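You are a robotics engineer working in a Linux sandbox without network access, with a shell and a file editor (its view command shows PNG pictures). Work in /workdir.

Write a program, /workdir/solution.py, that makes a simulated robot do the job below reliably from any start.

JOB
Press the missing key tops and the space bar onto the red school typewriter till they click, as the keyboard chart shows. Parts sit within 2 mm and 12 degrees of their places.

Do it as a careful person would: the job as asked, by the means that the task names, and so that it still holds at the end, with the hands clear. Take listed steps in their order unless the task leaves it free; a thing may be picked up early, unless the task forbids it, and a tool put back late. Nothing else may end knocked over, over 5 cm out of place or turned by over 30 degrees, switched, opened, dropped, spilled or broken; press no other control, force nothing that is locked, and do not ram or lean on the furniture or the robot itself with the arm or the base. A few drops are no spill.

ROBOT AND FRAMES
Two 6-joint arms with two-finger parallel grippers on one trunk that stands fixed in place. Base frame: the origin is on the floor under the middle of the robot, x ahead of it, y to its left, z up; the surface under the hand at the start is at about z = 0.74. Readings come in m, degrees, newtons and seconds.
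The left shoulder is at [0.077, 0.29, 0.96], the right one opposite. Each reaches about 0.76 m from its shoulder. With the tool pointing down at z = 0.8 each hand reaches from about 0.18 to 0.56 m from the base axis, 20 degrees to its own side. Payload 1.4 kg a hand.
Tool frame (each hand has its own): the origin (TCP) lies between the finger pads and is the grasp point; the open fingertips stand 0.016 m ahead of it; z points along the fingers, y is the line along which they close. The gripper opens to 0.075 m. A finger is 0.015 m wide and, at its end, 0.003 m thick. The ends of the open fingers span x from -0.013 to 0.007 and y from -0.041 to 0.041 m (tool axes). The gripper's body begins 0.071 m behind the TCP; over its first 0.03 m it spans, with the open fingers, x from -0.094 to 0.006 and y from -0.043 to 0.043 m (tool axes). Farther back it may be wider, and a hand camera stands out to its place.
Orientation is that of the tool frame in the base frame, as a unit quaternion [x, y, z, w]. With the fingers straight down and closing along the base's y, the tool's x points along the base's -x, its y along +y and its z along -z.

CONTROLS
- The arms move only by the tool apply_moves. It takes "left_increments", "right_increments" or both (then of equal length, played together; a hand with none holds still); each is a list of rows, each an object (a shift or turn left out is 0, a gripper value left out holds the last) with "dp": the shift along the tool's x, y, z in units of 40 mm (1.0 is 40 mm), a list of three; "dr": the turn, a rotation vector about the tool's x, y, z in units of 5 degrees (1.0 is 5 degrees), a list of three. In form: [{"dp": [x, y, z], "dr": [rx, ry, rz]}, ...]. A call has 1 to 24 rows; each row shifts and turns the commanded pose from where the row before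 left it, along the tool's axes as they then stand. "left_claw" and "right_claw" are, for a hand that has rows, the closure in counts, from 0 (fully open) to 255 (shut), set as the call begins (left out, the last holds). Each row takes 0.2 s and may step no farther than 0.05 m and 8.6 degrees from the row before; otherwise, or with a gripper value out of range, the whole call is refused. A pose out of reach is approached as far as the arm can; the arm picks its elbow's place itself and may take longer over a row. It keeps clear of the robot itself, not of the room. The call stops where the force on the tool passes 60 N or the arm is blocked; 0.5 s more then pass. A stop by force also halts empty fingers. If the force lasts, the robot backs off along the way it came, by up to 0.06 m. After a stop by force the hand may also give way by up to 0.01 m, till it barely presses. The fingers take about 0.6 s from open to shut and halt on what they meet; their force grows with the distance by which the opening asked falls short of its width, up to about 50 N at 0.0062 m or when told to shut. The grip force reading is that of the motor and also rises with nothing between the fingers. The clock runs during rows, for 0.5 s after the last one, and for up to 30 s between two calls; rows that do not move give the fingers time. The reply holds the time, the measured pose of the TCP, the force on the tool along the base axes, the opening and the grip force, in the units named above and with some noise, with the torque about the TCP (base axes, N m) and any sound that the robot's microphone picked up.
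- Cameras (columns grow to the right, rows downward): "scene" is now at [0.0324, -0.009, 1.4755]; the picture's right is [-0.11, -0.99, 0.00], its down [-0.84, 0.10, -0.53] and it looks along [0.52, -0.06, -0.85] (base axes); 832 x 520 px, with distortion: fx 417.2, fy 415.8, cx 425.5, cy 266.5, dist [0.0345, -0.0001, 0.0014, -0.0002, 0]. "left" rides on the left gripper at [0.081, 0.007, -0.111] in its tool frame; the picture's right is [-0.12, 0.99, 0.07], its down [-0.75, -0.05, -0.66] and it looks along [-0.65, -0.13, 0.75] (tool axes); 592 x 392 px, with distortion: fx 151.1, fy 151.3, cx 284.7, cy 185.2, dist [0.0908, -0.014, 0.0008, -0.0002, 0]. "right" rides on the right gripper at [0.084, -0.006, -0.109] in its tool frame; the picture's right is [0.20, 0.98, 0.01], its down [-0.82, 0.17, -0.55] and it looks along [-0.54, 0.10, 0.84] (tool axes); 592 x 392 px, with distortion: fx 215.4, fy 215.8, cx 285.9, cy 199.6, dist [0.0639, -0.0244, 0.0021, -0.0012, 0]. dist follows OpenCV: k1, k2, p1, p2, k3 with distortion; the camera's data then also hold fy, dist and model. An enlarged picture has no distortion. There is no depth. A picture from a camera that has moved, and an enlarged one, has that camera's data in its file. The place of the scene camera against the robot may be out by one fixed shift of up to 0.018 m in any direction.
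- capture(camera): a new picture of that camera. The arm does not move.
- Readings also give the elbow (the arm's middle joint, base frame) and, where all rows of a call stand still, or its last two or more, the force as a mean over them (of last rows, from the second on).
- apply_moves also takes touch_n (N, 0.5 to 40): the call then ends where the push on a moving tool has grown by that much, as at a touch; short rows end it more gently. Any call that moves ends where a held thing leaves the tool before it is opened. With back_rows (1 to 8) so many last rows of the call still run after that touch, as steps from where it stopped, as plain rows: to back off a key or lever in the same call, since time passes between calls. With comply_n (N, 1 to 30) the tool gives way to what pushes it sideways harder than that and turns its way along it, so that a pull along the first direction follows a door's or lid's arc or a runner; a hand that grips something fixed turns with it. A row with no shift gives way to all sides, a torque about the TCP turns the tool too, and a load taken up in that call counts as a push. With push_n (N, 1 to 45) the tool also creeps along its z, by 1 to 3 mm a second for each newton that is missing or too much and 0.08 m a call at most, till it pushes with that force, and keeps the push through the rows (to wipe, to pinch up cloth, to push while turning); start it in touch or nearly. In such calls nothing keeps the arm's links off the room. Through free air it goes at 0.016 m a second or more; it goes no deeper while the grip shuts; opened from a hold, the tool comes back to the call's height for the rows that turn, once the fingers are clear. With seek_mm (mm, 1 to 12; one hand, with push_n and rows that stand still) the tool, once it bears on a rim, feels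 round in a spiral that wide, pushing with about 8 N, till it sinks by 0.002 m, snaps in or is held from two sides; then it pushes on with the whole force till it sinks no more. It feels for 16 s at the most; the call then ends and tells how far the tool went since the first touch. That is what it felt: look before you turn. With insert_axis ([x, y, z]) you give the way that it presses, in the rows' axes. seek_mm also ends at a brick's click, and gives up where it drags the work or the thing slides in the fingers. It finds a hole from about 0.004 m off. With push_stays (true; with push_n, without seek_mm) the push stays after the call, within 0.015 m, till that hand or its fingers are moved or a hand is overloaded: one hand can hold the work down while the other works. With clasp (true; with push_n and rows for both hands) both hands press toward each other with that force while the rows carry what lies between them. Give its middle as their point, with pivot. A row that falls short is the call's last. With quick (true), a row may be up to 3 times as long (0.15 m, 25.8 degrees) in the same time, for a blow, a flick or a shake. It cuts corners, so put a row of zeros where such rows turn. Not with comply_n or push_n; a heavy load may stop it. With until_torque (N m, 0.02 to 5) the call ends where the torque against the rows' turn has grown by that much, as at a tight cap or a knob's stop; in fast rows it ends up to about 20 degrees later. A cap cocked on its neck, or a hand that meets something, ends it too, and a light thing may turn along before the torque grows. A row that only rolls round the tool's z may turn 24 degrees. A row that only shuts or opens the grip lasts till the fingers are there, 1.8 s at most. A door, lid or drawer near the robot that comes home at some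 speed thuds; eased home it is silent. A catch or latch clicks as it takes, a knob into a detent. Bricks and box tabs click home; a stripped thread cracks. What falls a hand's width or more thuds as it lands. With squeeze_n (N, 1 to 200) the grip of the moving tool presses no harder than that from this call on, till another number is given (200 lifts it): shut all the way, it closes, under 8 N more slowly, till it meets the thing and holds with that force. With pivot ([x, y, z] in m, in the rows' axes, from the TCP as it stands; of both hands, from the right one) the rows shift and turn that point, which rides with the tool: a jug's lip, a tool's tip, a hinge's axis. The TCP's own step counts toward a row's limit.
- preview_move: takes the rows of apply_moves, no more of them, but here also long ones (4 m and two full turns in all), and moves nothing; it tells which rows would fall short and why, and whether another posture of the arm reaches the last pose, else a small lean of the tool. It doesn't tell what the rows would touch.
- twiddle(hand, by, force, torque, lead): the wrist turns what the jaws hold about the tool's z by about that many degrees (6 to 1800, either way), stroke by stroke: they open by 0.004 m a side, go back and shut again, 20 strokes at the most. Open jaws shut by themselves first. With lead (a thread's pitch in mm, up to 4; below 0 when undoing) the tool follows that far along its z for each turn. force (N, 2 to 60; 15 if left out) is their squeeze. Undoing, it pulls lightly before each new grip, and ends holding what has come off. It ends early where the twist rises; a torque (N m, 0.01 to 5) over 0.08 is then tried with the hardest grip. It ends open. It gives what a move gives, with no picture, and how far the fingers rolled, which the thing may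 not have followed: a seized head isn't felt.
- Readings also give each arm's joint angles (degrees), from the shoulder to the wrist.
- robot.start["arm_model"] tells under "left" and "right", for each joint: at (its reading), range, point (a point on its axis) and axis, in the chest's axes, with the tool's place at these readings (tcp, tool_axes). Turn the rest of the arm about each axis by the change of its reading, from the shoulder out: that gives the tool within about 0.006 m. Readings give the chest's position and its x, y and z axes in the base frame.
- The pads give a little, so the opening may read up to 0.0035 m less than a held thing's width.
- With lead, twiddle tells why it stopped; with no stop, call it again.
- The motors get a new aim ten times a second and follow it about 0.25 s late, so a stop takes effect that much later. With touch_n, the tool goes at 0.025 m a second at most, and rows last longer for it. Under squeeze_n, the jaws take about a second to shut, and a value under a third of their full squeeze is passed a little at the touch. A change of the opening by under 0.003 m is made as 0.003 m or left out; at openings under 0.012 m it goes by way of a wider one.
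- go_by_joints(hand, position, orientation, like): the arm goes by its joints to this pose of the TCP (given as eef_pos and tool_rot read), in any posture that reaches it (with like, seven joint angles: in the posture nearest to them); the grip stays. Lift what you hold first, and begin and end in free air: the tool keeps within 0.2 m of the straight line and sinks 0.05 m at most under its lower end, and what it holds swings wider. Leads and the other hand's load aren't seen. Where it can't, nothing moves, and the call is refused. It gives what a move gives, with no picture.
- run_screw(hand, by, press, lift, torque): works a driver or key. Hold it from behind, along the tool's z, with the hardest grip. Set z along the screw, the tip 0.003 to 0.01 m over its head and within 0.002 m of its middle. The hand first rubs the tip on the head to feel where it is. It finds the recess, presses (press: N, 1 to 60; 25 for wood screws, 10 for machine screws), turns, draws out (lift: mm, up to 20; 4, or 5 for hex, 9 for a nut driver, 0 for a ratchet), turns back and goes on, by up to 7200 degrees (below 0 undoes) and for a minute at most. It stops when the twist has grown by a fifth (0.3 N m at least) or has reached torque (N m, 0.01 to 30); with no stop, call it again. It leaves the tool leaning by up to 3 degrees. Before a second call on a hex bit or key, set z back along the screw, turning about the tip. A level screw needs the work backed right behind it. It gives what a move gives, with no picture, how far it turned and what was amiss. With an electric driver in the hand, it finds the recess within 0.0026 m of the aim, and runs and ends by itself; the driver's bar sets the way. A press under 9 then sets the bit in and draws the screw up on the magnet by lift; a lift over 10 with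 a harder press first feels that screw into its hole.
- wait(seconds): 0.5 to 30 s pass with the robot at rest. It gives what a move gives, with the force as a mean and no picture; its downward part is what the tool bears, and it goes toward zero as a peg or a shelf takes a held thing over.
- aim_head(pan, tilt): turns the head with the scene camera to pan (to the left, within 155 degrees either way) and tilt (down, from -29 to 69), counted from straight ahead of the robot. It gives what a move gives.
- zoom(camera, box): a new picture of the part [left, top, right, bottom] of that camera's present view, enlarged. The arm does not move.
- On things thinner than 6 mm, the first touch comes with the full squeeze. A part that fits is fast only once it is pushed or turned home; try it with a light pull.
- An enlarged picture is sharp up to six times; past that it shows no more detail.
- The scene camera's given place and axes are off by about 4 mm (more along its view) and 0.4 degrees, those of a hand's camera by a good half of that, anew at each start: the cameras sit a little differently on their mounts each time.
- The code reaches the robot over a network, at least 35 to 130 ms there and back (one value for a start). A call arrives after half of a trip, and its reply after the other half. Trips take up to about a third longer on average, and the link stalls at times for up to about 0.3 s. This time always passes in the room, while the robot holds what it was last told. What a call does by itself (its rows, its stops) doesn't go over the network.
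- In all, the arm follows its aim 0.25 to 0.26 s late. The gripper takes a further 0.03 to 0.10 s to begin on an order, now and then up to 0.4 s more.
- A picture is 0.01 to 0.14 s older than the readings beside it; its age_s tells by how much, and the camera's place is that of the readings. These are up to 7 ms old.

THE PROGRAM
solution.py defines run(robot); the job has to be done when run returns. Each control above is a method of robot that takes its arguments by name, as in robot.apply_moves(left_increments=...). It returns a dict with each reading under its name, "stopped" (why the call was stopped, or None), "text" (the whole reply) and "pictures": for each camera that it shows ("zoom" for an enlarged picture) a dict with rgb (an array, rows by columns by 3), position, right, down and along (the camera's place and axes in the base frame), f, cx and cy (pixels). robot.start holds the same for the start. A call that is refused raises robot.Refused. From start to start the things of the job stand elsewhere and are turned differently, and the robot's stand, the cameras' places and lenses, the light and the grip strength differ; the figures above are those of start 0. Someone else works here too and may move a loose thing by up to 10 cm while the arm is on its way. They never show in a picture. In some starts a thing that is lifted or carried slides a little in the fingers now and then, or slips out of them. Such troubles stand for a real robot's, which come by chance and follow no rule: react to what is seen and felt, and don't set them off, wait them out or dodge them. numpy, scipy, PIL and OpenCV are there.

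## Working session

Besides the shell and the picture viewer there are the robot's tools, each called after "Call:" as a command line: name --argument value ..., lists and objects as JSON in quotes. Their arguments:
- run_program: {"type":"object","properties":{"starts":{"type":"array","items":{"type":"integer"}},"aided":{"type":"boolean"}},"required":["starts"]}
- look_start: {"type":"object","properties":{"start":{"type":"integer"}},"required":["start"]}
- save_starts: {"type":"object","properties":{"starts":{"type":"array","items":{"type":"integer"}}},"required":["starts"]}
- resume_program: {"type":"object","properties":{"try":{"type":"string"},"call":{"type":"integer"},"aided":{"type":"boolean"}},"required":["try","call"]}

Start 0 reads:
clock: 0.0
left_eef_pos: [0.3071, 0.1275, 1.0037]
left_tool_rot: [0.002, 1.0, 0.0, -0.004]
left_force: [-0.2, -0.5, -0.5]
left_wrist_torque: [0.0, 0.0, 0.0]
left_width: 0.075
left_grip_force: 0.1
left_joint angles: [30.6, 15.3, 0.0, 81.9, 83.3, 89.8, 30.4]
left_elbow: [0.137, 0.2541, 1.2149]
right_eef_pos: [0.2557, -0.0963, 1.0037]
right_tool_rot: [-0.001, 1.0, 0.003, 0.0]
right_force: [-0.3, -0.1, 0.1]
right_wrist_torque: [0.02, 0.01, -0.01]
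right_width: 0.075
right_grip_force: 0.0
right_joint angles: [40.3, 9.3, 0.0, 89.2, 81.4, 89.8, 40.2]
right_elbow: [0.1079, -0.2601, 1.2211]
chest position: [0.0001, -0.0002, 0.96]
chest axes: [[1.0, 0.0, 0.0], [0.0, 1.0, 0.0], [0.0, 0.0, 1.0]]
head pan, tilt: [-6.6, 58.1]
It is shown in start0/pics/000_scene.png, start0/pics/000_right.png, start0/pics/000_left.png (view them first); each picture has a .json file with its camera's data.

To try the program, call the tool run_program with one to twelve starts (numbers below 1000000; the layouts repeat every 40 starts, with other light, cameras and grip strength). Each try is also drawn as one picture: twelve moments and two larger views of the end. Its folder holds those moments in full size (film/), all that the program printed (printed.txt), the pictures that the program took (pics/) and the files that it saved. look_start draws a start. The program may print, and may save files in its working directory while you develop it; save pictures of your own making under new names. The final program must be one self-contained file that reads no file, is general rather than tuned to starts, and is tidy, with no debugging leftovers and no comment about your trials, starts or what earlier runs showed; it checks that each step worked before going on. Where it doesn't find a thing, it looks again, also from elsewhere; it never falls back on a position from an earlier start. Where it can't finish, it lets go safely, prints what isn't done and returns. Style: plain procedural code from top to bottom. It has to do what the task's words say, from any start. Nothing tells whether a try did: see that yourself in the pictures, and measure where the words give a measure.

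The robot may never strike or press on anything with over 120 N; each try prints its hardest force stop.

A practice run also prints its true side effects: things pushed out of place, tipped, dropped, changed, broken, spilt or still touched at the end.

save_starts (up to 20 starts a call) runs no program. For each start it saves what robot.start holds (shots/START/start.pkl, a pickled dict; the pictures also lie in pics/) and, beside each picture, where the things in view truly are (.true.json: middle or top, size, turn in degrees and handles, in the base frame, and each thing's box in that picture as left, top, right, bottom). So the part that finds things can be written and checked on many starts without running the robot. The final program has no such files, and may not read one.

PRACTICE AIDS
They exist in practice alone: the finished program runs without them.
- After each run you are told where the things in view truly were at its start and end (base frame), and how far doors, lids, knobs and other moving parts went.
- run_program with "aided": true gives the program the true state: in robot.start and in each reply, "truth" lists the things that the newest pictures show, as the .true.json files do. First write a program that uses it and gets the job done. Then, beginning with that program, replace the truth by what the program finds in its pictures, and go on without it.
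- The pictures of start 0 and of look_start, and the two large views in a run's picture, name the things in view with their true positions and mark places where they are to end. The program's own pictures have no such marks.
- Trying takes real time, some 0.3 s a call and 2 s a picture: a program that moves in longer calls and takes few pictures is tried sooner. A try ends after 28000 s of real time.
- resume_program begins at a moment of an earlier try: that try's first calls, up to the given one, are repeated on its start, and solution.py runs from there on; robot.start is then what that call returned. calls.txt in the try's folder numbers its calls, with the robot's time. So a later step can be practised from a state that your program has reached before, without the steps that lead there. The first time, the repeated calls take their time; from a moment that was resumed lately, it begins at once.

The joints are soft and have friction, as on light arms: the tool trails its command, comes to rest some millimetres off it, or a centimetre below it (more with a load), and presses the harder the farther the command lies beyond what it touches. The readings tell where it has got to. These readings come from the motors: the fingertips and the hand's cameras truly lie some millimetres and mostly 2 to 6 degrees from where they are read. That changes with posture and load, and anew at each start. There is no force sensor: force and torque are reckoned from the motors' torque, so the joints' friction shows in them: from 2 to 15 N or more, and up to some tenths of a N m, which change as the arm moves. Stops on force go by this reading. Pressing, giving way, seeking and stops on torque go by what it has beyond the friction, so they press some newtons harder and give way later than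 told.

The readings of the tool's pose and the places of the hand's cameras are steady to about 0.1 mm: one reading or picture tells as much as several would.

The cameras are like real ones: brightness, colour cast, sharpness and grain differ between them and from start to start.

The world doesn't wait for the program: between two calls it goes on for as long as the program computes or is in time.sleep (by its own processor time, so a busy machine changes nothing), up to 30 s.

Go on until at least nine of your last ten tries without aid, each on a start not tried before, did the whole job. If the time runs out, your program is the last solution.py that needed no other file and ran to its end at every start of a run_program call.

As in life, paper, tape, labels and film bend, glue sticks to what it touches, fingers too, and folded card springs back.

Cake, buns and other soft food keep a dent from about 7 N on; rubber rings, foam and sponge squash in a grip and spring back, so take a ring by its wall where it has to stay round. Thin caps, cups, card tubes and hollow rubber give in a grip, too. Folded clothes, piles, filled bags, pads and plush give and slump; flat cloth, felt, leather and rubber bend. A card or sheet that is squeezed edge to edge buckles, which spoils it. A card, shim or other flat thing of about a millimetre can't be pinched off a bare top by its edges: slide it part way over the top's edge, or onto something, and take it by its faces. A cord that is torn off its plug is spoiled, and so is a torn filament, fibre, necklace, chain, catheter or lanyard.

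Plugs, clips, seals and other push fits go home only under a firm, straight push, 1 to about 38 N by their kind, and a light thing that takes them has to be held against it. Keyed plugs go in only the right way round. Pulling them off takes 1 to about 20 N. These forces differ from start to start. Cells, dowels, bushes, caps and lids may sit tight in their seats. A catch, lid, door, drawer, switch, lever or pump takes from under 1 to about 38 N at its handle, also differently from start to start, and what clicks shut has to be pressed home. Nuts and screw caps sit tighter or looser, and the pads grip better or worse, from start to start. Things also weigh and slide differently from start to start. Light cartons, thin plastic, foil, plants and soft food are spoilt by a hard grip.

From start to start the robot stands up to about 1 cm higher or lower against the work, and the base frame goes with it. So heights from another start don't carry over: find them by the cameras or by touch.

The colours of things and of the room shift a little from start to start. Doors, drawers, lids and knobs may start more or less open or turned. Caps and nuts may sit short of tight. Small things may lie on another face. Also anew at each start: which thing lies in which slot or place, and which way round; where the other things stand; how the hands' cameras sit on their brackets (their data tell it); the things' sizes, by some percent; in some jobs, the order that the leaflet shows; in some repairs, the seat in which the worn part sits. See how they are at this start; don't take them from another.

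```bash
cd /workdir; ls -laR . | head -50; cat start0/pics/*.json; nproc; free -g; python3 -c "import cv2, scipy, numpy; print(cv2.__version__, scipy.__version__, numpy.__version__)"; pip list 2>/dev/null
```

```text
.:
total 16
drwxr-xr-x  4 agent agent 4096 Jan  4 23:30 .
drwxr-xr-x 22 root  root  4096 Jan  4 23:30 ..
drwxr-xr-x  2 agent agent 4096 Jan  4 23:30 pics
drwxr-xr-x  3 agent agent 4096 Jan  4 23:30 start0

./pics:
total 8
drwxr-xr-x 2 agent agent 4096 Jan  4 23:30 .
drwxr-xr-x 4 agent agent 4096 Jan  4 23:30 ..

./start0:
total 12
drwxr-xr-x 3 agent agent 4096 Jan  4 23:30 .
drwxr-xr-x 4 agent agent 4096 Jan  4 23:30 ..
drwxr-xr-x 2 agent agent 4096 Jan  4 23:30 pics

./start0/pics:
total 1140
drwxr-xr-x 2 agent agent   4096 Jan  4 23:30 .
drwxr-xr-x 3 agent agent   4096 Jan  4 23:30 ..
-rw-r--r-- 1 agent agent    276 Jan  1  1970 000_left.json
-rw-r--r-- 1 agent agent 310055 Jan  1  1970 000_left.png
-rw-r--r-- 1 agent agent    279 Jan  1  1970 000_right.json
-rw-r--r-- 1 agent agent 335289 Jan  1  1970 000_right.png
-rw-r--r-- 1 agent agent    277 Jan  1  1970 000_scene.json
-rw-r--r-- 1 agent agent 498814 Jan  1  1970 000_scene.png
{"position": [0.2273, 0.1342, 1.115], "right": [0.1245, 0.9898, -0.0687], "down": [0.758, -0.0502, 0.6502], "along": [0.6402, -0.1331, -0.7566], "f": 151.1, "cx": 284.7, "cy": 185.2, "fy": 151.3, "dist": [0.0908, -0.014, 0.0008, -0.0002, 0], "model": "radial", "age_s": 0.039}{"position": [0.1719, -0.1038, 1.1137], "right": [-0.1964, 0.9805, -0.0077], "down": [0.8201, 0.1686, 0.5468], "along": [0.5375, 0.1011, -0.8372], "f": 215.4, "cx": 285.9, "cy": 199.6, "fy": 215.8, "dist": [0.0639, -0.0244, 0.0021, -0.0012, 0], "model": "radial", "age_s": 0.036}{"position": [0.0324, -0.009, 1.4755], "right": [-0.1147, -0.9934, 0.0], "down":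 [-0.8434, 0.0974, -0.5284], "along": [0.5249, -0.0606, -0.849], "f": 417.2, "cx": 425.5, "cy": 266.5, "fy": 415.8, "dist": [0.0345, -0.0001, 0.0014, -0.0002, 0], "model": "radial", "age_s": 0.025}2
               total        used        free      shared  buff/cache   available
Mem:               3           0           3           0           0           3
Swap:              0           0           0
4.12.0 1.16.1 2.3.5
```

View /workdir/start0/pics/000_scene.png

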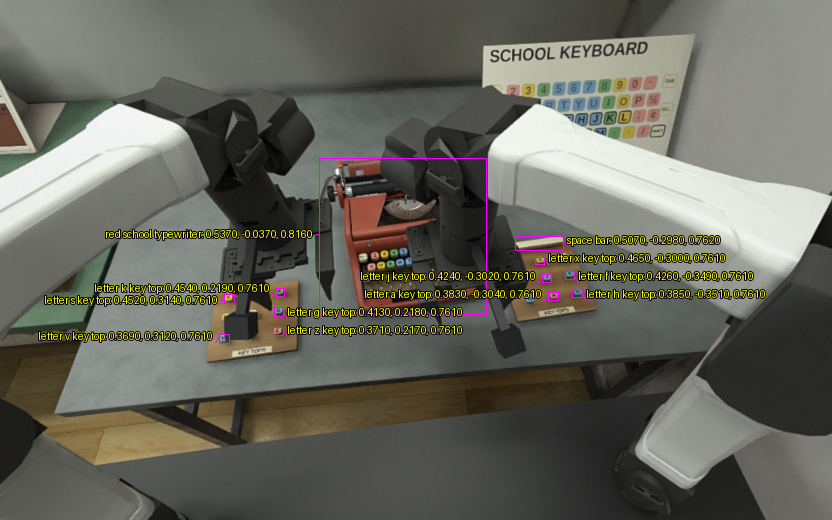

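View /workdir/start0/pics/000_right.png

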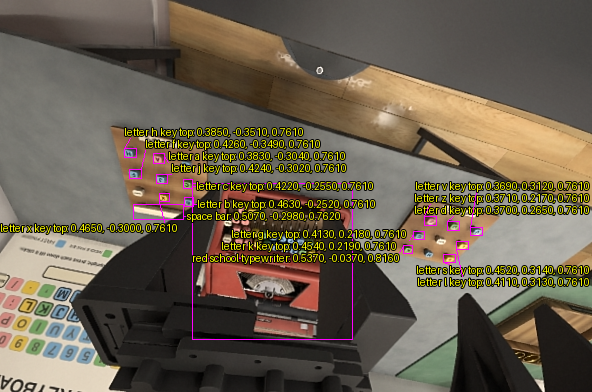

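View /workdir/start0/pics/000_left.png

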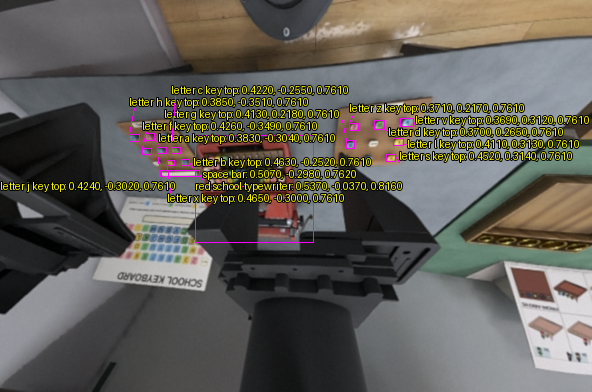

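Call:
save_starts --starts '[0,1,2,3,4,5,6,7]'

```text
shots/0: start.pkl, pics/000_scene.true.json, pics/000_right.true.json, pics/000_left.true.json
shots/1: start.pkl, pics/000_scene.true.json, pics/000_right.true.json, pics/000_left.true.json
shots/2: start.pkl, pics/000_scene.true.json, pics/000_right.true.json, pics/000_left.true.json
shots/3: start.pkl, pics/000_scene.true.json, pics/000_right.true.json, pics/000_left.true.json
shots/4: start.pkl, pics/000_scene.true.json, pics/000_right.true.json, pics/000_left.true.json
shots/5: start.pkl, pics/000_scene.true.json, pics/000_right.true.json, pics/000_left.true.json
shots/6: start.pkl, pics/000_scene.true.json, pics/000_right.true.json, pics/000_left.true.json
shots/7: start.pkl, pics/000_scene.true.json, pics/000_right.true.json, pics/000_left.true.json
```

Call:
look_start --start 1

```text
clock: 0.0
left_eef_pos: [0.2732, 0.0136, 1.0073]
left_tool_rot: [0.002, 1.0, -0.002, 0.002]
left_force: [-0.7, 0.7, 0.1]
left_wrist_torque: [0.0, 0.0, 0.02]
left_width: 0.0751
left_grip_force: 0.1
left_joint angles: [48.1, 26.2, 0.0, 65.9, 87.5, 90.0, 47.9]
left_elbow: [0.151, 0.1982, 1.1971]
right_eef_pos: [0.3195, -0.2319, 1.0076]
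right_tool_rot: [0.0, 1.0, 0.003, 0.001]
right_force: [-0.2, -0.5, 0.4]
right_wrist_torque: [-0.04, -0.01, 0.02]
right_width: 0.0751
right_grip_force: 0.1
right_joint angles: [12.5, 8.7, 0.0, 89.0, 82.2, 89.7, 12.5]
right_elbow: [0.118, -0.2871, 1.221]
chest position: [-0.0002, -0.0001, 0.9598]
chest axes: [[1.0, -0.0005, 0.0], [0.0005, 1.0, 0.0], [0.0, 0.0, 1.0]]
head pan, tilt: [-16.3, 57.7]
pictures: runs/002_start1/pics/000_scene.png, runs/002_start1/pics/000_right.png, runs/002_start1/pics/000_left.png
```

```bash
cd /workdir; cat shots/0/pics/000_scene.true.json; echo; cat shots/0/pics/000_right.true.json; echo; python3 -c "
import pickle
d=pickle.load(open('shots/0/start.pkl','rb'))
for k,v in d.items():
    if k!='pictures': print(k, v)
for k,v in d['pictures'].items(): print(k,{a:b for a,b in v.items() if a!='rgb'})
"
```

```text
{"time_s": 0.0, "things": [{"name": "red school typewriter", "centre": [0.537, -0.037, 0.816], "size": [0.35, 0.288, 0.151], "yaw": -87.0, "tilt": 0, "foot_top_z": [0.74, 0.891], "box": [319, 158, 486, 314]}, {"name": "space bar", "centre": [0.507, -0.298, 0.762], "size": [0.125, 0.015, 0.011], "yaw": -87.0, "tilt": 0, "foot_top_z": [0.756, 0.767], "box": [515, 236, 563, 250]}, {"name": "letter a key top", "centre": [0.383, -0.304, 0.761], "size": [0.014, 0.013, 0.01], "yaw": -87.0, "tilt": 0, "foot_top_z": [0.756, 0.766], "box": [548, 292, 558, 300]}, {"name": "letter s key top", "centre": [0.452, 0.314, 0.761], "size": [0.014, 0.013, 0.01], "yaw": -89.0, "tilt": 0, "foot_top_z": [0.756, 0.766], "box": [224, 294, 234, 303]}, {"name": "letter d key top", "centre": [0.37, 0.265, 0.761], "size": [0.014, 0.013, 0.01], "yaw": -89.0, "tilt": 0, "foot_top_z": [0.756, 0.766]}, {"name": "letter f key top", "centre": [0.426, -0.349, 0.761], "size":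 [0.014, 0.013, 0.01], "yaw": -87.0, "tilt": 0, "foot_top_z": [0.756, 0.766], "box": [565, 271, 574, 279]}, {"name": "letter g key top", "centre": [0.413, 0.218, 0.761], "size": [0.014, 0.013, 0.01], "yaw": -89.0, "tilt": 0, "foot_top_z": [0.756, 0.766], "box": [274, 307, 283, 316]}, {"name": "letter h key top", "centre": [0.385, -0.351, 0.761], "size": [0.014, 0.013, 0.01], "yaw": -87.0, "tilt": 0, "foot_top_z": [0.756, 0.766], "box": [572, 289, 582, 297]}, {"name": "letter j key top", "centre": [0.424, -0.302, 0.761], "size": [0.014, 0.013, 0.01], "yaw": -87.0, "tilt": 0, "foot_top_z": [0.756, 0.766], "box": [542, 274, 551, 282]}, {"name": "letter k key top", "centre": [0.454, 0.219, 0.761], "size": [0.014, 0.013, 0.01], "yaw": -89.0, "tilt": 0, "foot_top_z": [0.756, 0.766], "box": [276, 288, 284, 296]}, {"name": "letter l key top", "centre": [0.411, 0.313, 0.761], "size": [0.014, 0.013, 0.01], "yaw": -89.0, "tilt": 0, "foot_top_z": [0.756, 0.766]}, {"name": "letter z key top", "centre": [0.371, 0.217, 0.761], "size": [0.014, 0.013, 0.01], "yaw": -89.0, "tilt": 0, "foot_top_z": [0.756, 0.766], "box": [273, 327, 283, 335]}, {"name": "letter x key top", "centre": [0.465, -0.3, 0.761], "size": [0.014, 0.013, 0.01], "yaw": -87.0, "tilt": 0, "foot_top_z": [0.756, 0.766], "box": [535, 257, 544, 264]}, {"name": "letter c key top", "centre": [0.422, -0.255, 0.761], "size": [0.014, 0.013, 0.01], "yaw": -87.0, "tilt": 0, "foot_top_z": [0.756, 0.766]}, {"name": "letter v key top", "centre": [0.369, 0.312, 0.761], "size": [0.014, 0.013, 0.01], "yaw": -89.0, "tilt": 0, "foot_top_z": [0.756, 0.766], "box": [219, 334, 229, 343]}, {"name": "letter b key top", "centre": [0.463, -0.252, 0.761], "size": [0.014, 0.013, 0.01], "yaw": -87.0, "tilt": 0, "foot_top_z": [0.756, 0.766]}]}
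{"time_s": 0.0, "things": [{"name": "red school typewriter", "centre": [0.537, -0.037, 0.816], "size": [0.35, 0.288, 0.151], "yaw": -87.0, "tilt": 0, "foot_top_z": [0.74, 0.891], "box": [192, 183, 352, 339]}, {"name": "space bar", "centre": [0.507, -0.298, 0.762], "size": [0.125, 0.015, 0.011], "yaw": -87.0, "tilt": 0, "foot_top_z": [0.756, 0.767], "box": [133, 204, 183, 219]}, {"name": "letter a key top", "centre": [0.383, -0.304, 0.761], "size": [0.014, 0.013, 0.01], "yaw": -87.0, "tilt": 0, "foot_top_z": [0.756, 0.766], "box": [153, 153, 164, 163]}, {"name": "letter s key top", "centre": [0.452, 0.314, 0.761], "size": [0.014, 0.013, 0.01], "yaw": -89.0, "tilt": 0, "foot_top_z": [0.756, 0.766], "box": [443, 254, 455, 262]}, {"name": "letter d key top", "centre": [0.37, 0.265, 0.761], "size": [0.014, 0.013, 0.01], "yaw": -89.0, "tilt": 0, "foot_top_z": [0.756, 0.766], "box": [447, 221, 459, 230]}, {"name": "letter f key top", "centre": [0.426, -0.349, 0.761], "size": [0.014, 0.013, 0.01], "yaw": -87.0, "tilt": 0, "foot_top_z": [0.756, 0.766], "box": [129, 169, 141, 178]}, {"name": "letter g key top", "centre": [0.413, 0.218, 0.761], "size": [0.014, 0.013, 0.01], "yaw": -89.0, "tilt": 0, "foot_top_z": [0.756, 0.766], "box": [413, 231, 424, 239]}, {"name": "letter h key top", "centre": [0.385, -0.351, 0.761], "size": [0.014, 0.013, 0.01], "yaw": -87.0, "tilt": 0, "foot_top_z": [0.756, 0.766], "box": [124, 148, 136, 157]}, {"name": "letter j key top", "centre": [0.424, -0.302, 0.761], "size": [0.014, 0.013, 0.01], "yaw": -87.0, "tilt": 0, "foot_top_z": [0.756, 0.766], "box": [156, 174, 167, 183]}, {"name": "letter k key top", "centre": [0.454, 0.219, 0.761], "size": [0.014, 0.013, 0.01], "yaw": -89.0, "tilt": 0, "foot_top_z": [0.756, 0.766], "box": [403, 245, 412, 253]}, {"name":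 "letter l key top", "centre": [0.411, 0.313, 0.761], "size": [0.014, 0.013, 0.01], "yaw": -89.0, "tilt": 0, "foot_top_z": [0.756, 0.766], "box": [456, 241, 468, 249]}, {"name": "letter z key top", "centre": [0.371, 0.217, 0.761], "size": [0.014, 0.013, 0.01], "yaw": -89.0, "tilt": 0, "foot_top_z": [0.756, 0.766], "box": [424, 216, 436, 225]}, {"name": "letter x key top", "centre": [0.465, -0.3, 0.761], "size": [0.014, 0.013, 0.01], "yaw": -87.0, "tilt": 0, "foot_top_z": [0.756, 0.766], "box": [159, 193, 169, 201]}, {"name": "letter c key top", "centre": [0.422, -0.255, 0.761], "size": [0.014, 0.013, 0.01], "yaw": -87.0, "tilt": 0, "foot_top_z": [0.756, 0.766], "box": [183, 179, 192, 188]}, {"name": "letter v key top", "centre": [0.369, 0.312, 0.761], "size": [0.014, 0.013, 0.01], "yaw": -89.0, "tilt": 0, "foot_top_z": [0.756, 0.766], "box": [470, 227, 482, 235]}, {"name": "letter b key top", "centre": [0.463, -0.252, 0.761], "size": [0.014, 0.013, 0.01], "yaw": -87.0, "tilt": 0, "foot_top_z": [0.756, 0.766], "box": [184, 197, 193, 206]}]}
stopped None
text clock: 0.0
left_eef_pos: [0.3071, 0.1275, 1.0037]
left_tool_rot: [0.002, 1.0, 0.0, -0.004]
left_force: [-0.2, -0.5, -0.5]
left_wrist_torque: [0.0, 0.0, 0.0]
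left_width: 0.075
left_grip_force: 0.1
left_joint angles: [30.6, 15.3, 0.0, 81.9, 83.3, 89.8, 30.4]
left_elbow: [0.137, 0.2541, 1.2149]
right_eef_pos: [0.2557, -0.0963, 1.0037]
right_tool_rot: [-0.001, 1.0, 0.003, 0.0]
right_force: [-0.3, -0.1, 0.1]
right_wrist_torque: [0.02, 0.01, -0.01]
right_width: 0.075
right_grip_force: 0.0
right_joint angles: [40.3, 9.3, 0.0, 89.2, 81.4, 89.8, 40.2]
right_elbow: [0.1079, -0.2601, 1.2211]
chest position: [0.0001, -0.0002, 0.96]
chest axes: [[1.0, 0.0, 0.0], [0.0, 1.0, 0.0], [0.0, 0.0, 1.0]]
head pan, tilt: [-6.6, 58.1]
clock 0.0
left_eef_pos [0.3071, 0.1275, 1.0037]
left_tool_rot [0.002, 1.0, 0.0, -0.004]
left_force [-0.2, -0.5, -0.5]
left_wrist_torque [0.0, 0.0, 0.0]
left_width 0.075
left_grip_force 0.1
left_joint angles [30.6, 15.3, 0.0, 81.9, 83.3, 89.8, 30.4]
left_elbow [0.137, 0.2541, 1.2149]
right_eef_pos [0.2557, -0.0963, 1.0037]
right_tool_rot [-0.001, 1.0, 0.003, 0.0]
right_force [-0.3, -0.1, 0.1]
right_wrist_torque [0.02, 0.01, -0.01]
right_width 0.075
right_grip_force 0.0
right_joint angles [40.3, 9.3, 0.0, 89.2, 81.4, 89.8, 40.2]
right_elbow [0.1079, -0.2601, 1.2211]
chest position [0.0001, -0.0002, 0.96]
chest axes [[1.0, 0.0, 0.0], [0.0, 1.0, 0.0], [0.0, 0.0, 1.0]]
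head pan, tilt [-6.6, 58.1]
arm_model {'left': {'at': [30.59, 15.26, 0.01, 81.88, 83.29, 89.81, 30.35], 'range': [[-148.0, 173.0], [-88.0, 118.0], [0.0, 0.0], [2.0, 175.0], [-88.0, 88.0], [2.0, 178.0], [-118.0, 118.0]], 'point': [[0.06, 0.3, -0.0409], [0.0772, 0.2898, 0.0], [0.0772, 0.2898, 0.0], [0.137, 0.2545, 0.2547], [0.3527, 0.127, 0.2838], [0.3862, 0.1072, 0.2095], [0.352, 0.1273, 0.1745]], 'axis': [[0.0, 0.0, -1.0], [0.5088, 0.8609, 0.0], [0.0, 0.0, 0.0], [0.5088, 0.8609, 0.0], [0.5088, 0.8609, 0.0], [0.8608, -0.5088, -0.0073], [0.008, -0.0009, 1.0]], 'slides': [False, False, False, False, False, False, False], 'tcp': [0.3069, 0.1276, 0.0439], 'tool_axes': [[-1.0, 0.0041, 0.008], [0.0041, 1.0, 0.0009], [-0.008, 0.0009, -1.0]]}, 'right': {'at': [40.31, 9.28, 0.0, 89.16, 81.36, 89.83, 40.17], 'range': [[-148.0, 173.0], [-88.0, 118.0], [0.0, 0.0], [2.0, 175.0], [-88.0, 88.0], [2.0, 178.0], [-118.0, 118.0]], 'point': [[0.06, -0.3, -0.0409], [0.0752, -0.287, 0.0], [0.0752, -0.287, 0.0], [0.1077, -0.2595, 0.2605], [0.2992, -0.097, 0.284], [0.3295, -0.0713, 0.2101], [0.2994, -0.0967, 0.1747]], 'axis': [[0.0, 0.0, 1.0], [-0.6469, 0.7625, 0.0], [0.0, 0.0, 0.0], [-0.6469, 0.7625, 0.0], [-0.6469, 0.7625, 0.0], [-0.7625, -0.6469, -0.0035], [0.0008, 0.0046, -1.0]], 'slides': [False, False, False, False, False, False, False], 'tcp': [0.2555, -0.0962, 0.0436], 'tool_axes': [[-1.0, -0.0025, -0.0008], [-0.0025, 1.0, 0.0046], [0.0008, 0.0046, -1.0]]}}
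scene {'position': array([ 0.0324, -0.009 ,  1.4755]), 'right': array([-0.1147, -0.9934,  0.    ]), 'down': array([-0.8434,  0.0974, -0.5284]), 'along': array([ 0.5249, -0.0606, -0.849 ]), 'f': 417.2, 'cx': 425.5, 'cy': 266.5, 'fy': 415.8, 'dist': array([ 0.0345, -0.0001,  0.0014, -0.0002,  0.    ]), 'model': 'radial', 'age_s': 0.025}
right {'position': array([ 0.1719, -0.1038,  1.1137]), 'right': array([-0.1964,  0.9805, -0.0077]), 'down': array([0.8201, 0.1686, 0.5468]), 'along': array([ 0.5375,  0.1011, -0.8372]), 'f': 215.4, 'cx': 285.9, 'cy': 199.6, 'fy': 215.8, 'dist': array([ 0.0639, -0.0244,  0.0021, -0.0012,  0.    ]), 'model': 'radial', 'age_s': 0.036}
left {'position': array([0.2273, 0.1342, 1.115 ]), 'right': array([ 0.1245,  0.9898, -0.0687]), 'down': array([ 0.758 , -0.0502,  0.6502]), 'along': array([ 0.6402, -0.1331, -0.7566]), 'f': 151.1, 'cx': 284.7, 'cy': 185.2, 'fy': 151.3, 'dist': array([ 0.0908, -0.014 ,  0.0008, -0.0002,  0.    ]), 'model': 'radial', 'age_s': 0.039}
```

View /workdir/runs/002_start1/pics/000_scene.png

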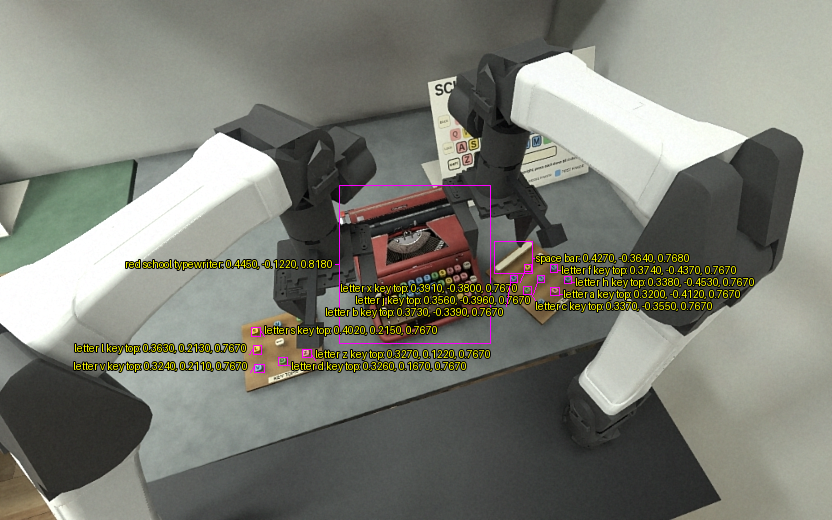

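```bash
cd /workdir; ls; python3 - <<'E'
import json,glob,pickle
for s in range(8):
    T={}
    for f in glob.glob(f'shots/{s}/pics/*.true.json'):
        for t in json.load(open(f))['things']: T[t['name']]=t
    d=pickle.load(open(f'shots/{s}/start.pkl','rb'))
    print('start',s,d['left_eef_pos'],d['right_eef_pos'],d['head pan, tilt'], [ (k,v['f']) for k,v in d['pictures'].items()], d['pictures']['scene']['position'])
    for n,t in T.items(): print('  ',n,t['centre'],t['size'],t['yaw'],t['foot_top_z'], {k:v for k,v in t.items() if k not in('name','centre','size','yaw','foot_top_z','box','tilt')})
E
```

```text
pics
runs
shots
start0
start 0 [0.3071, 0.1275, 1.0037] [0.2557, -0.0963, 1.0037] [-6.6, 58.1] [('scene', 417.2), ('right', 215.4), ('left', 151.1)] [ 0.0324 -0.009   1.4755]
   red school typewriter [0.537, -0.037, 0.816] [0.35, 0.288, 0.151] -87.0 [0.74, 0.891] {}
   space bar [0.507, -0.298, 0.762] [0.125, 0.015, 0.011] -87.0 [0.756, 0.767] {}
   letter a key top [0.383, -0.304, 0.761] [0.014, 0.013, 0.01] -87.0 [0.756, 0.766] {}
   letter s key top [0.452, 0.314, 0.761] [0.014, 0.013, 0.01] -89.0 [0.756, 0.766] {}
   letter d key top [0.37, 0.265, 0.761] [0.014, 0.013, 0.01] -89.0 [0.756, 0.766] {}
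   letter f key top [0.426, -0.349, 0.761] [0.014, 0.013, 0.01] -87.0 [0.756, 0.766] {}
   letter g key top [0.413, 0.218, 0.761] [0.014, 0.013, 0.01] -89.0 [0.756, 0.766] {}
   letter h key top [0.385, -0.351, 0.761] [0.014, 0.013, 0.01] -87.0 [0.756, 0.766] {}
   letter j key top [0.424, -0.302, 0.761] [0.014, 0.013, 0.01] -87.0 [0.756, 0.766] {}
   letter k key top [0.454, 0.219, 0.761] [0.014, 0.013, 0.01] -89.0 [0.756, 0.766] {}
   letter l key top [0.411, 0.313, 0.761] [0.014, 0.013, 0.01] -89.0 [0.756, 0.766] {}
   letter z key top [0.371, 0.217, 0.761] [0.014, 0.013, 0.01] -89.0 [0.756, 0.766] {}
   letter x key top [0.465, -0.3, 0.761] [0.014, 0.013, 0.01] -87.0 [0.756, 0.766] {}
   letter c key top [0.422, -0.255, 0.761] [0.014, 0.013, 0.01] -87.0 [0.756, 0.766] {}
   letter v key top [0.369, 0.312, 0.761] [0.014, 0.013, 0.01] -89.0 [0.756, 0.766] {}
   letter b key top [0.463, -0.252, 0.761] [0.014, 0.013, 0.01] -87.0 [0.756, 0.766] {}
start 1 [0.2732, 0.0136, 1.0073] [0.3195, -0.2319, 1.0076] [-16.3, 57.7] [('scene', 364.0), ('right', 217.4), ('left', 149.9)] [ 0.0303 -0.0223  1.476 ]
   red school typewriter [0.445, -0.122, 0.818] [0.33, 0.272, 0.142] -86.0 [0.747, 0.889] {}
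   space bar [0.427, -0.364, 0.768] [0.117, 0.014, 0.01] 114.0 [0.762, 0.773] {}
   letter a key top [0.32, -0.412, 0.767] [0.014, 0.012, 0.009] -66.0 [0.762, 0.772] {}
   letter s key top [0.402, 0.215, 0.767] [0.014, 0.012, 0.009] -88.0 [0.762, 0.772] {}
   letter d key top [0.326, 0.167, 0.767] [0.014, 0.012, 0.009] -88.0 [0.762, 0.772] {}
   letter f key top [0.374, -0.437, 0.767] [0.014, 0.012, 0.009] -66.0 [0.762, 0.772] {}
   letter g key top [0.367, 0.124, 0.767] [0.014, 0.012, 0.009] -88.0 [0.762, 0.772] {}
   letter h key top [0.338, -0.453, 0.767] [0.014, 0.012, 0.009] -66.0 [0.762, 0.772] {}
   letter j key top [0.356, -0.396, 0.767] [0.014, 0.012, 0.009] -66.0 [0.762, 0.772] {}
   letter k key top [0.406, 0.125, 0.767] [0.014, 0.012, 0.009] -88.0 [0.762, 0.772] {}
   letter l key top [0.363, 0.213, 0.767] [0.014, 0.012, 0.009] -88.0 [0.762, 0.772] {}
   letter z key top [0.327, 0.122, 0.767] [0.014, 0.012, 0.009] -88.0 [0.762, 0.772] {}
   letter x key top [0.391, -0.38, 0.767] [0.014, 0.012, 0.009] -66.0 [0.762, 0.772] {}
   letter c key top [0.337, -0.355, 0.767] [0.014, 0.012, 0.009] -66.0 [0.762, 0.772] {}
   letter v key top [0.324, 0.211, 0.767] [0.014, 0.012, 0.009] -88.0 [0.762, 0.772] {}
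   letter b key top [0.373, -0.339, 0.767] [0.014, 0.012, 0.009] -66.0 [0.762, 0.772] {}
start 2 [0.3041, 0.1383, 0.997] [0.255, -0.0955, 1.0172] [0.7, 54.7] [('scene', 405.6), ('right', 161.6), ('left', 195.4)] [3.7500e-02 9.0000e-04 1.4802e+00]
   red school typewriter [0.575, 0.031, 0.809] [0.351, 0.289, 0.151] -72.0 [0.734, 0.885] {}
   space bar [0.557, -0.288, 0.755] [0.125, 0.015, 0.011] -87.0 [0.749, 0.76] {}
   letter a key top [0.432, -0.294, 0.754] [0.014, 0.013, 0.01] -87.0 [0.749, 0.759] {}
   letter s key top [0.448, 0.343, 0.754] [0.014, 0.013, 0.01] -68.0 [0.749, 0.759] {}
   letter d key top [0.39, 0.267, 0.754] [0.014, 0.013, 0.01] -68.0 [0.749, 0.759] {}
   letter f key top [0.476, -0.34, 0.754] [0.014, 0.013, 0.01] -87.0 [0.749, 0.759] {}
   letter g key top [0.446, 0.239, 0.754] [0.014, 0.013, 0.01] -68.0 [0.749, 0.759] {}
   letter h key top [0.434, -0.342, 0.754] [0.014, 0.013, 0.01] -87.0 [0.749, 0.759] {}
   letter j key top [0.474, -0.292, 0.754] [0.014, 0.013, 0.01] -87.0 [0.749, 0.759] {}
   letter k key top [0.485, 0.255, 0.754] [0.014, 0.013, 0.01] -68.0 [0.749, 0.759] {}
   letter l key top [0.41, 0.327, 0.754] [0.014, 0.013, 0.01] -68.0 [0.749, 0.759] {}
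   letter z key top [0.408, 0.223, 0.754] [0.014, 0.013, 0.01] -68.0 [0.749, 0.759] {}
   letter x key top [0.515, -0.29, 0.754] [0.014, 0.013, 0.01] -87.0 [0.749, 0.759] {}
   letter c key top [0.471, -0.245, 0.754] [0.014, 0.013, 0.01] -87.0 [0.749, 0.759] {}
   letter v key top [0.372, 0.311, 0.754] [0.014, 0.013, 0.01] -68.0 [0.749, 0.759] {}
   letter b key top [0.513, -0.243, 0.754] [0.014, 0.013, 0.01] -87.0 [0.749, 0.759] {}
start 3 [0.3057, 0.1317, 0.9948] [0.2644, -0.0669, 0.9947] [8.0, 59.4] [('scene', 420.9), ('right', 179.1), ('left', 203.1)] [0.0303 0.0107 1.4736]
   red school typewriter [0.583, 0.052, 0.805] [0.338, 0.278, 0.145] 175.0 [0.732, 0.878] {}
   space bar [0.459, -0.236, 0.753] [0.12, 0.015, 0.01] 100.0 [0.748, 0.758] {}
   letter a key top [0.34, -0.256, 0.752] [0.014, 0.013, 0.01] -80.0 [0.748, 0.757] {}
   letter s key top [0.417, 0.406, 0.752] [0.014, 0.013, 0.01] -93.0 [0.748, 0.757] {}
   letter d key top [0.334, 0.365, 0.752] [0.014, 0.013, 0.01] -93.0 [0.748, 0.757] {}
   letter f key top [0.387, -0.294, 0.752] [0.014, 0.013, 0.01] -80.0 [0.748, 0.757] {}
   letter g key top [0.372, 0.317, 0.752] [0.014, 0.013, 0.01] -93.0 [0.748, 0.757] {}
   letter h key top [0.348, -0.301, 0.752] [0.014, 0.013, 0.01] -80.0 [0.748, 0.757] {}
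   letter j key top [0.38, -0.249, 0.752] [0.014, 0.013, 0.01] -80.0 [0.748, 0.757] {}
   letter k key top [0.412, 0.315, 0.752] [0.014, 0.013, 0.01] -93.0 [0.748, 0.757] {}
   letter l key top [0.377, 0.408, 0.752] [0.014, 0.013, 0.01] -93.0 [0.748, 0.757] {}
   letter z key top [0.332, 0.319, 0.752] [0.014, 0.013, 0.01] -93.0 [0.748, 0.757] {}
   letter x key top [0.419, -0.242, 0.752] [0.014, 0.013, 0.01] -80.0 [0.748, 0.757] {}
   letter c key top [0.372, -0.204, 0.752] [0.014, 0.013, 0.01] -80.0 [0.748, 0.757] {}
   letter v key top [0.337, 0.411, 0.752] [0.014, 0.013, 0.01] -93.0 [0.748, 0.757] {}
   letter b key top [0.412, -0.197, 0.752] [0.014, 0.013, 0.01] -80.0 [0.748, 0.757] {}
start 4 [0.2734, 0.0225, 0.9932] [0.3308, -0.2153, 0.9934] [-12.8, 57.5] [('scene', 436.5), ('right', 214.9), ('left', 211.9)] [ 0.0317 -0.0177  1.4763]
   red school typewriter [0.527, -0.079, 0.805] [0.339, 0.279, 0.146] -100.0 [0.732, 0.878] {}
   space bar [0.428, -0.373, 0.752] [0.121, 0.015, 0.011] 98.0 [0.747, 0.758] {}
   letter a key top [0.309, -0.391, 0.752] [0.014, 0.013, 0.01] -82.0 [0.747, 0.757] {}
   letter s key top [0.489, 0.208, 0.752] [0.014, 0.013, 0.01] -107.0 [0.747, 0.757] {}
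   letter d key top [0.398, 0.188, 0.752] [0.014, 0.013, 0.01] -107.0 [0.747, 0.757] {}
   letter f key top [0.355, -0.431, 0.752] [0.014, 0.013, 0.01] -82.0 [0.747, 0.757] {}
   letter g key top [0.423, 0.132, 0.752] [0.014, 0.013, 0.01] -107.0 [0.747, 0.757] {}
   letter h key top [0.316, -0.437, 0.752] [0.014, 0.013, 0.01] -82.0 [0.747, 0.757] {}
   letter j key top [0.349, -0.385, 0.752] [0.014, 0.013, 0.01] -82.0 [0.747, 0.757] {}
   letter k key top [0.461, 0.12, 0.752] [0.014, 0.013, 0.01] -107.0 [0.747, 0.757] {}
   letter l key top [0.45, 0.22, 0.752] [0.014, 0.013, 0.01] -107.0 [0.747, 0.757] {}
   letter z key top [0.384, 0.144, 0.752] [0.014, 0.013, 0.01] -107.0 [0.747, 0.757] {}
   letter x key top [0.388, -0.379, 0.752] [0.014, 0.013, 0.01] -82.0 [0.747, 0.757] {}
   letter c key top [0.342, -0.34, 0.752] [0.014, 0.013, 0.01] -82.0 [0.747, 0.757] {}
   letter v key top [0.412, 0.232, 0.752] [0.014, 0.013, 0.01] -107.0 [0.747, 0.757] {}
   letter b key top [0.382, -0.334, 0.752] [0.014, 0.013, 0.01] -82.0 [0.747, 0.757] {}
start 5 [0.2566, 0.0936, 1.0054] [0.3103, -0.1229, 1.0061] [-9.6, 57.8] [('scene', 339.4), ('right', 189.5), ('left', 180.6)] [ 0.0322 -0.0133  1.4759]
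   red school typewriter [0.544, -0.013, 0.817] [0.335, 0.276, 0.144] -92.0 [0.745, 0.889] {}
   space bar [0.507, -0.308, 0.765] [0.119, 0.014, 0.01] 94.0 [0.76, 0.77] {}
   letter a key top [0.388, -0.317, 0.765] [0.014, 0.013, 0.009] -86.0 [0.76, 0.769] {}
   letter s key top [0.456, 0.327, 0.765] [0.014, 0.013, 0.009] -85.0 [0.76, 0.769] {}
   letter d key top [0.382, 0.274, 0.765] [0.014, 0.013, 0.009] -85.0 [0.76, 0.769] {}
   letter f key top [0.431, -0.359, 0.765] [0.014, 0.013, 0.009] -86.0 [0.76, 0.769] {}
   letter g key top [0.425, 0.232, 0.765] [0.014, 0.013, 0.009] -85.0 [0.76, 0.769] {}
   letter h key top [0.392, -0.362, 0.765] [0.014, 0.013, 0.009] -86.0 [0.76, 0.769] {}
   letter j key top [0.428, -0.314, 0.765] [0.014, 0.013, 0.009] -86.0 [0.76, 0.769] {}
   letter k key top [0.465, 0.236, 0.765] [0.014, 0.013, 0.009] -85.0 [0.76, 0.769] {}
   letter l key top [0.417, 0.323, 0.765] [0.014, 0.013, 0.009] -85.0 [0.76, 0.769] {}
   letter z key top [0.386, 0.228, 0.765] [0.014, 0.013, 0.009] -85.0 [0.76, 0.769] {}
   letter x key top [0.467, -0.311, 0.765] [0.014, 0.013, 0.009] -86.0 [0.76, 0.769] {}
   letter c key top [0.424, -0.269, 0.765] [0.014, 0.013, 0.009] -86.0 [0.76, 0.769] {}
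   letter v key top [0.377, 0.319, 0.765] [0.014, 0.013, 0.009] -85.0 [0.76, 0.769] {}
   letter b key top [0.464, -0.266, 0.765] [0.014, 0.013, 0.009] -86.0 [0.76, 0.769] {}Traceback (most recent call last):
  File "<stdin>", line 7, in <module>
KeyError: 'head pan, tilt'
```

```bash
cd /workdir; python3 - <<'E'
import json,glob,pickle
for s in (6,7):
    d=pickle.load(open(f'shots/{s}/start.pkl','rb'))
    print(d['text'])
    for k,v in d['pictures'].items(): print(k,v['rgb'].shape,{a:b for a,b in v.items() if a!='rgb'})
E
```

```text
clock: 0.0
left_eef_pos: [0.2964, 0.1526, 1.0035]
left_tool_rot: [0.002, 1.0, -0.002, 0.0]
left_force: [0.5, 0.3, -0.7]
left_wrist_torque: [-0.01, -0.02, 0.02]
left_width: 0.0751
left_grip_force: 0.2
left_joint angles: [27.6, 10.0, 0.0, 88.4, 81.6, 89.8, 27.5]
left_elbow: [0.118, 0.2699, 1.22]
right_eef_pos: [0.3038, -0.1381, 1.0038]
right_tool_rot: [-0.001, 1.0, 0.002, 0.0]
right_force: [0.8, -0.2, -0.1]
right_wrist_torque: [-0.01, 0.0, 0.02]
right_width: 0.0751
right_grip_force: 0.1
right_joint angles: [29.3, 12.9, 0.0, 84.8, 82.2, 89.8, 29.2]
right_elbow: [0.1289, -0.2611, 1.2171]
chest position: [-0.0001, 0.0, 0.9599]
chest axes: [[1.0, 0.0002, 0.0], [-0.0002, 1.0, 0.0], [0.0, 0.0, 1.0]]
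scene (520, 832, 3) {'position': array([-1.3991,  1.6663,  1.8138]), 'right': array([-0.8182, -0.5749,  0.    ]), 'down': array([-0.4158,  0.5918, -0.6906]), 'along': array([ 0.397 , -0.565 , -0.7232]), 'f': 349.4, 'cx': 426.3, 'cy': 261.7, 'fy': 348.2, 'dist': array([ 0.0149,  0.0081,  0.0002, -0.0013,  0.    ]), 'model': 'radial', 'age_s': 0.024}
right (392, 592, 3) {'position': array([ 0.2241, -0.1434,  1.1163]), 'right': array([-0.1009,  0.9942, -0.0364]), 'down': array([0.7378, 0.0994, 0.6678]), 'along': array([ 0.6675,  0.0405, -0.7435]), 'f': 173.7, 'cx': 280.6, 'cy': 188.5, 'fy': 173.8, 'dist': array([ 0.0797, -0.017 ,  0.0003, -0.0015,  0.    ]), 'model': 'radial', 'age_s': 0.049}
left (392, 592, 3) {'position': array([0.2157, 0.1645, 1.1144]), 'right': array([ 0.0286,  0.9996, -0.0049]), 'down': array([ 0.8282, -0.0209,  0.5601]), 'along': array([ 0.5597, -0.0201, -0.8285]), 'f': 184.6, 'cx': 289.9, 'cy': 193.5, 'fy': 184.5, 'dist': array([ 0.0758, -0.0169,  0.0012,  0.0011,  0.    ]), 'model': 'radial', 'age_s': 0.049}
clock: 0.0
left_eef_pos: [0.2589, 0.0895, 0.9977]
left_tool_rot: [0.001, 1.0, 0.0, 0.001]
left_force: [-0.5, 0.5, 0.9]
left_wrist_torque: [0.02, -0.01, -0.02]
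left_width: 0.075
left_grip_force: 0.0
left_joint angles: [41.0, 10.8, 0.0, 88.8, 80.3, 90.1, 40.8]
left_elbow: [0.1121, 0.2548, 1.2188]
right_eef_pos: [0.2582, -0.0897, 0.9979]
right_tool_rot: [-0.002, 1.0, 0.0, 0.001]
right_force: [0.0, -0.2, -0.1]
right_wrist_torque: [-0.03, 0.0, 0.01]
right_width: 0.075
right_grip_force: 0.0
right_joint angles: [41.0, 10.7, 0.0, 88.8, 80.4, 90.1, 40.9]
right_elbow: [0.1122, -0.2551, 1.2191]
chest position: [0.0001, 0.0001, 0.96]
chest axes: [[1.0, 0.0, 0.0], [0.0, 1.0, 0.0], [0.0, 0.0, 1.0]]
head pan, tilt: [4.3, 60.5]
scene (520, 832, 3) {'position': array([0.0294, 0.0057, 1.4723]), 'right': array([ 0.0754, -0.9972,  0.    ]), 'down': array([-0.8678, -0.0656, -0.4925]), 'along': array([ 0.4911,  0.0371, -0.8703]), 'f': 402.4, 'cx': 432.2, 'cy': 270.3, 'fy': 403.3, 'dist': array([-0.0144,  0.0127, -0.0007,  0.0004,  0.    ]), 'model': 'radial', 'age_s': 0.039}
right (392, 592, 3) {'position': array([ 0.1731, -0.0972,  1.107 ]), 'right': array([-0.0796,  0.9939,  0.0753]), 'down': array([0.7764, 0.0145, 0.6301]), 'along': array([ 0.6252,  0.1087, -0.7729]), 'f': 178.8, 'cx': 305.9, 'cy': 196.3, 'fy': 178.9, 'dist': array([ 0.0883, -0.0201, -0.    ,  0.001 ,  0.    ]), 'model': 'radial', 'age_s': 0.048}
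left (392, 592, 3) {'position': array([0.1798, 0.0923, 1.1061]), 'right': array([0.1347, 0.9906, 0.0257]), 'down': array([ 0.8161, -0.1255,  0.564 ]), 'along': array([ 0.5619, -0.055 , -0.8253]), 'f': 146.3, 'cx': 304.0, 'cy': 196.2, 'fy': 146.1, 'dist': array([ 0.1   , -0.0096, -0.0008, -0.    ,  0.    ]), 'model': 'radial', 'age_s': 0.03}
```

Call:
save_starts --starts '[8,9,10,11,12,13,14,15,16,17,18,19]'

```text
shots/8: start.pkl, pics/000_scene.true.json, pics/000_right.true.json, pics/000_left.true.json
shots/9: start.pkl, pics/000_scene.true.json, pics/000_right.true.json, pics/000_left.true.json
shots/10: start.pkl, pics/000_scene.true.json, pics/000_right.true.json, pics/000_left.true.json
shots/11: start.pkl, pics/000_scene.true.json, pics/000_right.true.json, pics/000_left.true.json
shots/12: start.pkl, pics/000_scene.true.json, pics/000_right.true.json, pics/000_left.true.json
shots/13: start.pkl, pics/000_scene.true.json, pics/000_right.true.json, pics/000_left.true.json
shots/14: start.pkl, pics/000_scene.true.json, pics/000_right.true.json, pics/000_left.true.json
shots/15: start.pkl, pics/000_scene.true.json, pics/000_right.true.json, pics/000_left.true.json
shots/16: start.pkl, pics/000_scene.true.json, pics/000_right.true.json, pics/000_left.true.json
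shots/17: start.pkl, pics/000_scene.true.json, pics/000_right.true.json, pics/000_left.true.json
shots/18: start.pkl, pics/000_scene.true.json, pics/000_right.true.json, pics/000_left.true.json
shots/19: start.pkl, pics/000_scene.true.json, pics/000_right.true.json, pics/000_left.true.json
```

Call:
save_starts --starts '[20,21,22,23,24,25,26,27,28,29,30,31,32,33,34,35,36,37,38,39]'

```text
shots/20: start.pkl, pics/000_scene.true.json, pics/000_right.true.json, pics/000_left.true.json
shots/21: start.pkl, pics/000_scene.true.json, pics/000_right.true.json, pics/000_left.true.json
shots/22: start.pkl, pics/000_scene.true.json, pics/000_right.true.json, pics/000_left.true.json
shots/23: start.pkl, pics/000_scene.true.json, pics/000_right.true.json, pics/000_left.true.json
shots/24: start.pkl, pics/000_scene.true.json, pics/000_right.true.json, pics/000_left.true.json
shots/25: start.pkl, pics/000_scene.true.json, pics/000_right.true.json, pics/000_left.true.json
shots/26: start.pkl, pics/000_scene.true.json, pics/000_right.true.json, pics/000_left.true.json
shots/27: start.pkl, pics/000_scene.true.json, pics/000_right.true.json, pics/000_left.true.json
shots/28: start.pkl, pics/000_scene.true.json, pics/000_right.true.json, pics/000_left.true.json
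shots/29: start.pkl, pics/000_scene.true.json, pics/000_right.true.json, pics/000_left.true.json
shots/30: start.pkl, pics/000_scene.true.json, pics/000_right.true.json, pics/000_left.true.json
shots/31: start.pkl, pics/000_scene.true.json, pics/000_right.true.json, pics/000_left.true.json
shots/32: start.pkl, pics/000_scene.true.json, pics/000_right.true.json, pics/000_left.true.json
shots/33: start.pkl, pics/000_scene.true.json, pics/000_right.true.json, pics/000_left.true.json
shots/34: start.pkl, pics/000_scene.true.json, pics/000_right.true.json, pics/000_left.true.json
shots/35: start.pkl, pics/000_scene.true.json, pics/000_right.true.json, pics/000_left.true.json
shots/36: start.pkl, pics/000_scene.true.json, pics/000_right.true.json, pics/000_left.true.json
shots/37: start.pkl, pics/000_scene.true.json, pics/000_right.true.json, pics/000_left.true.json
shots/38: start.pkl, pics/000_scene.true.json, pics/000_right.true.json, pics/000_left.true.json
shots/39: start.pkl, pics/000_scene.true.json, pics/000_right.true.json, pics/000_left.true.json
```

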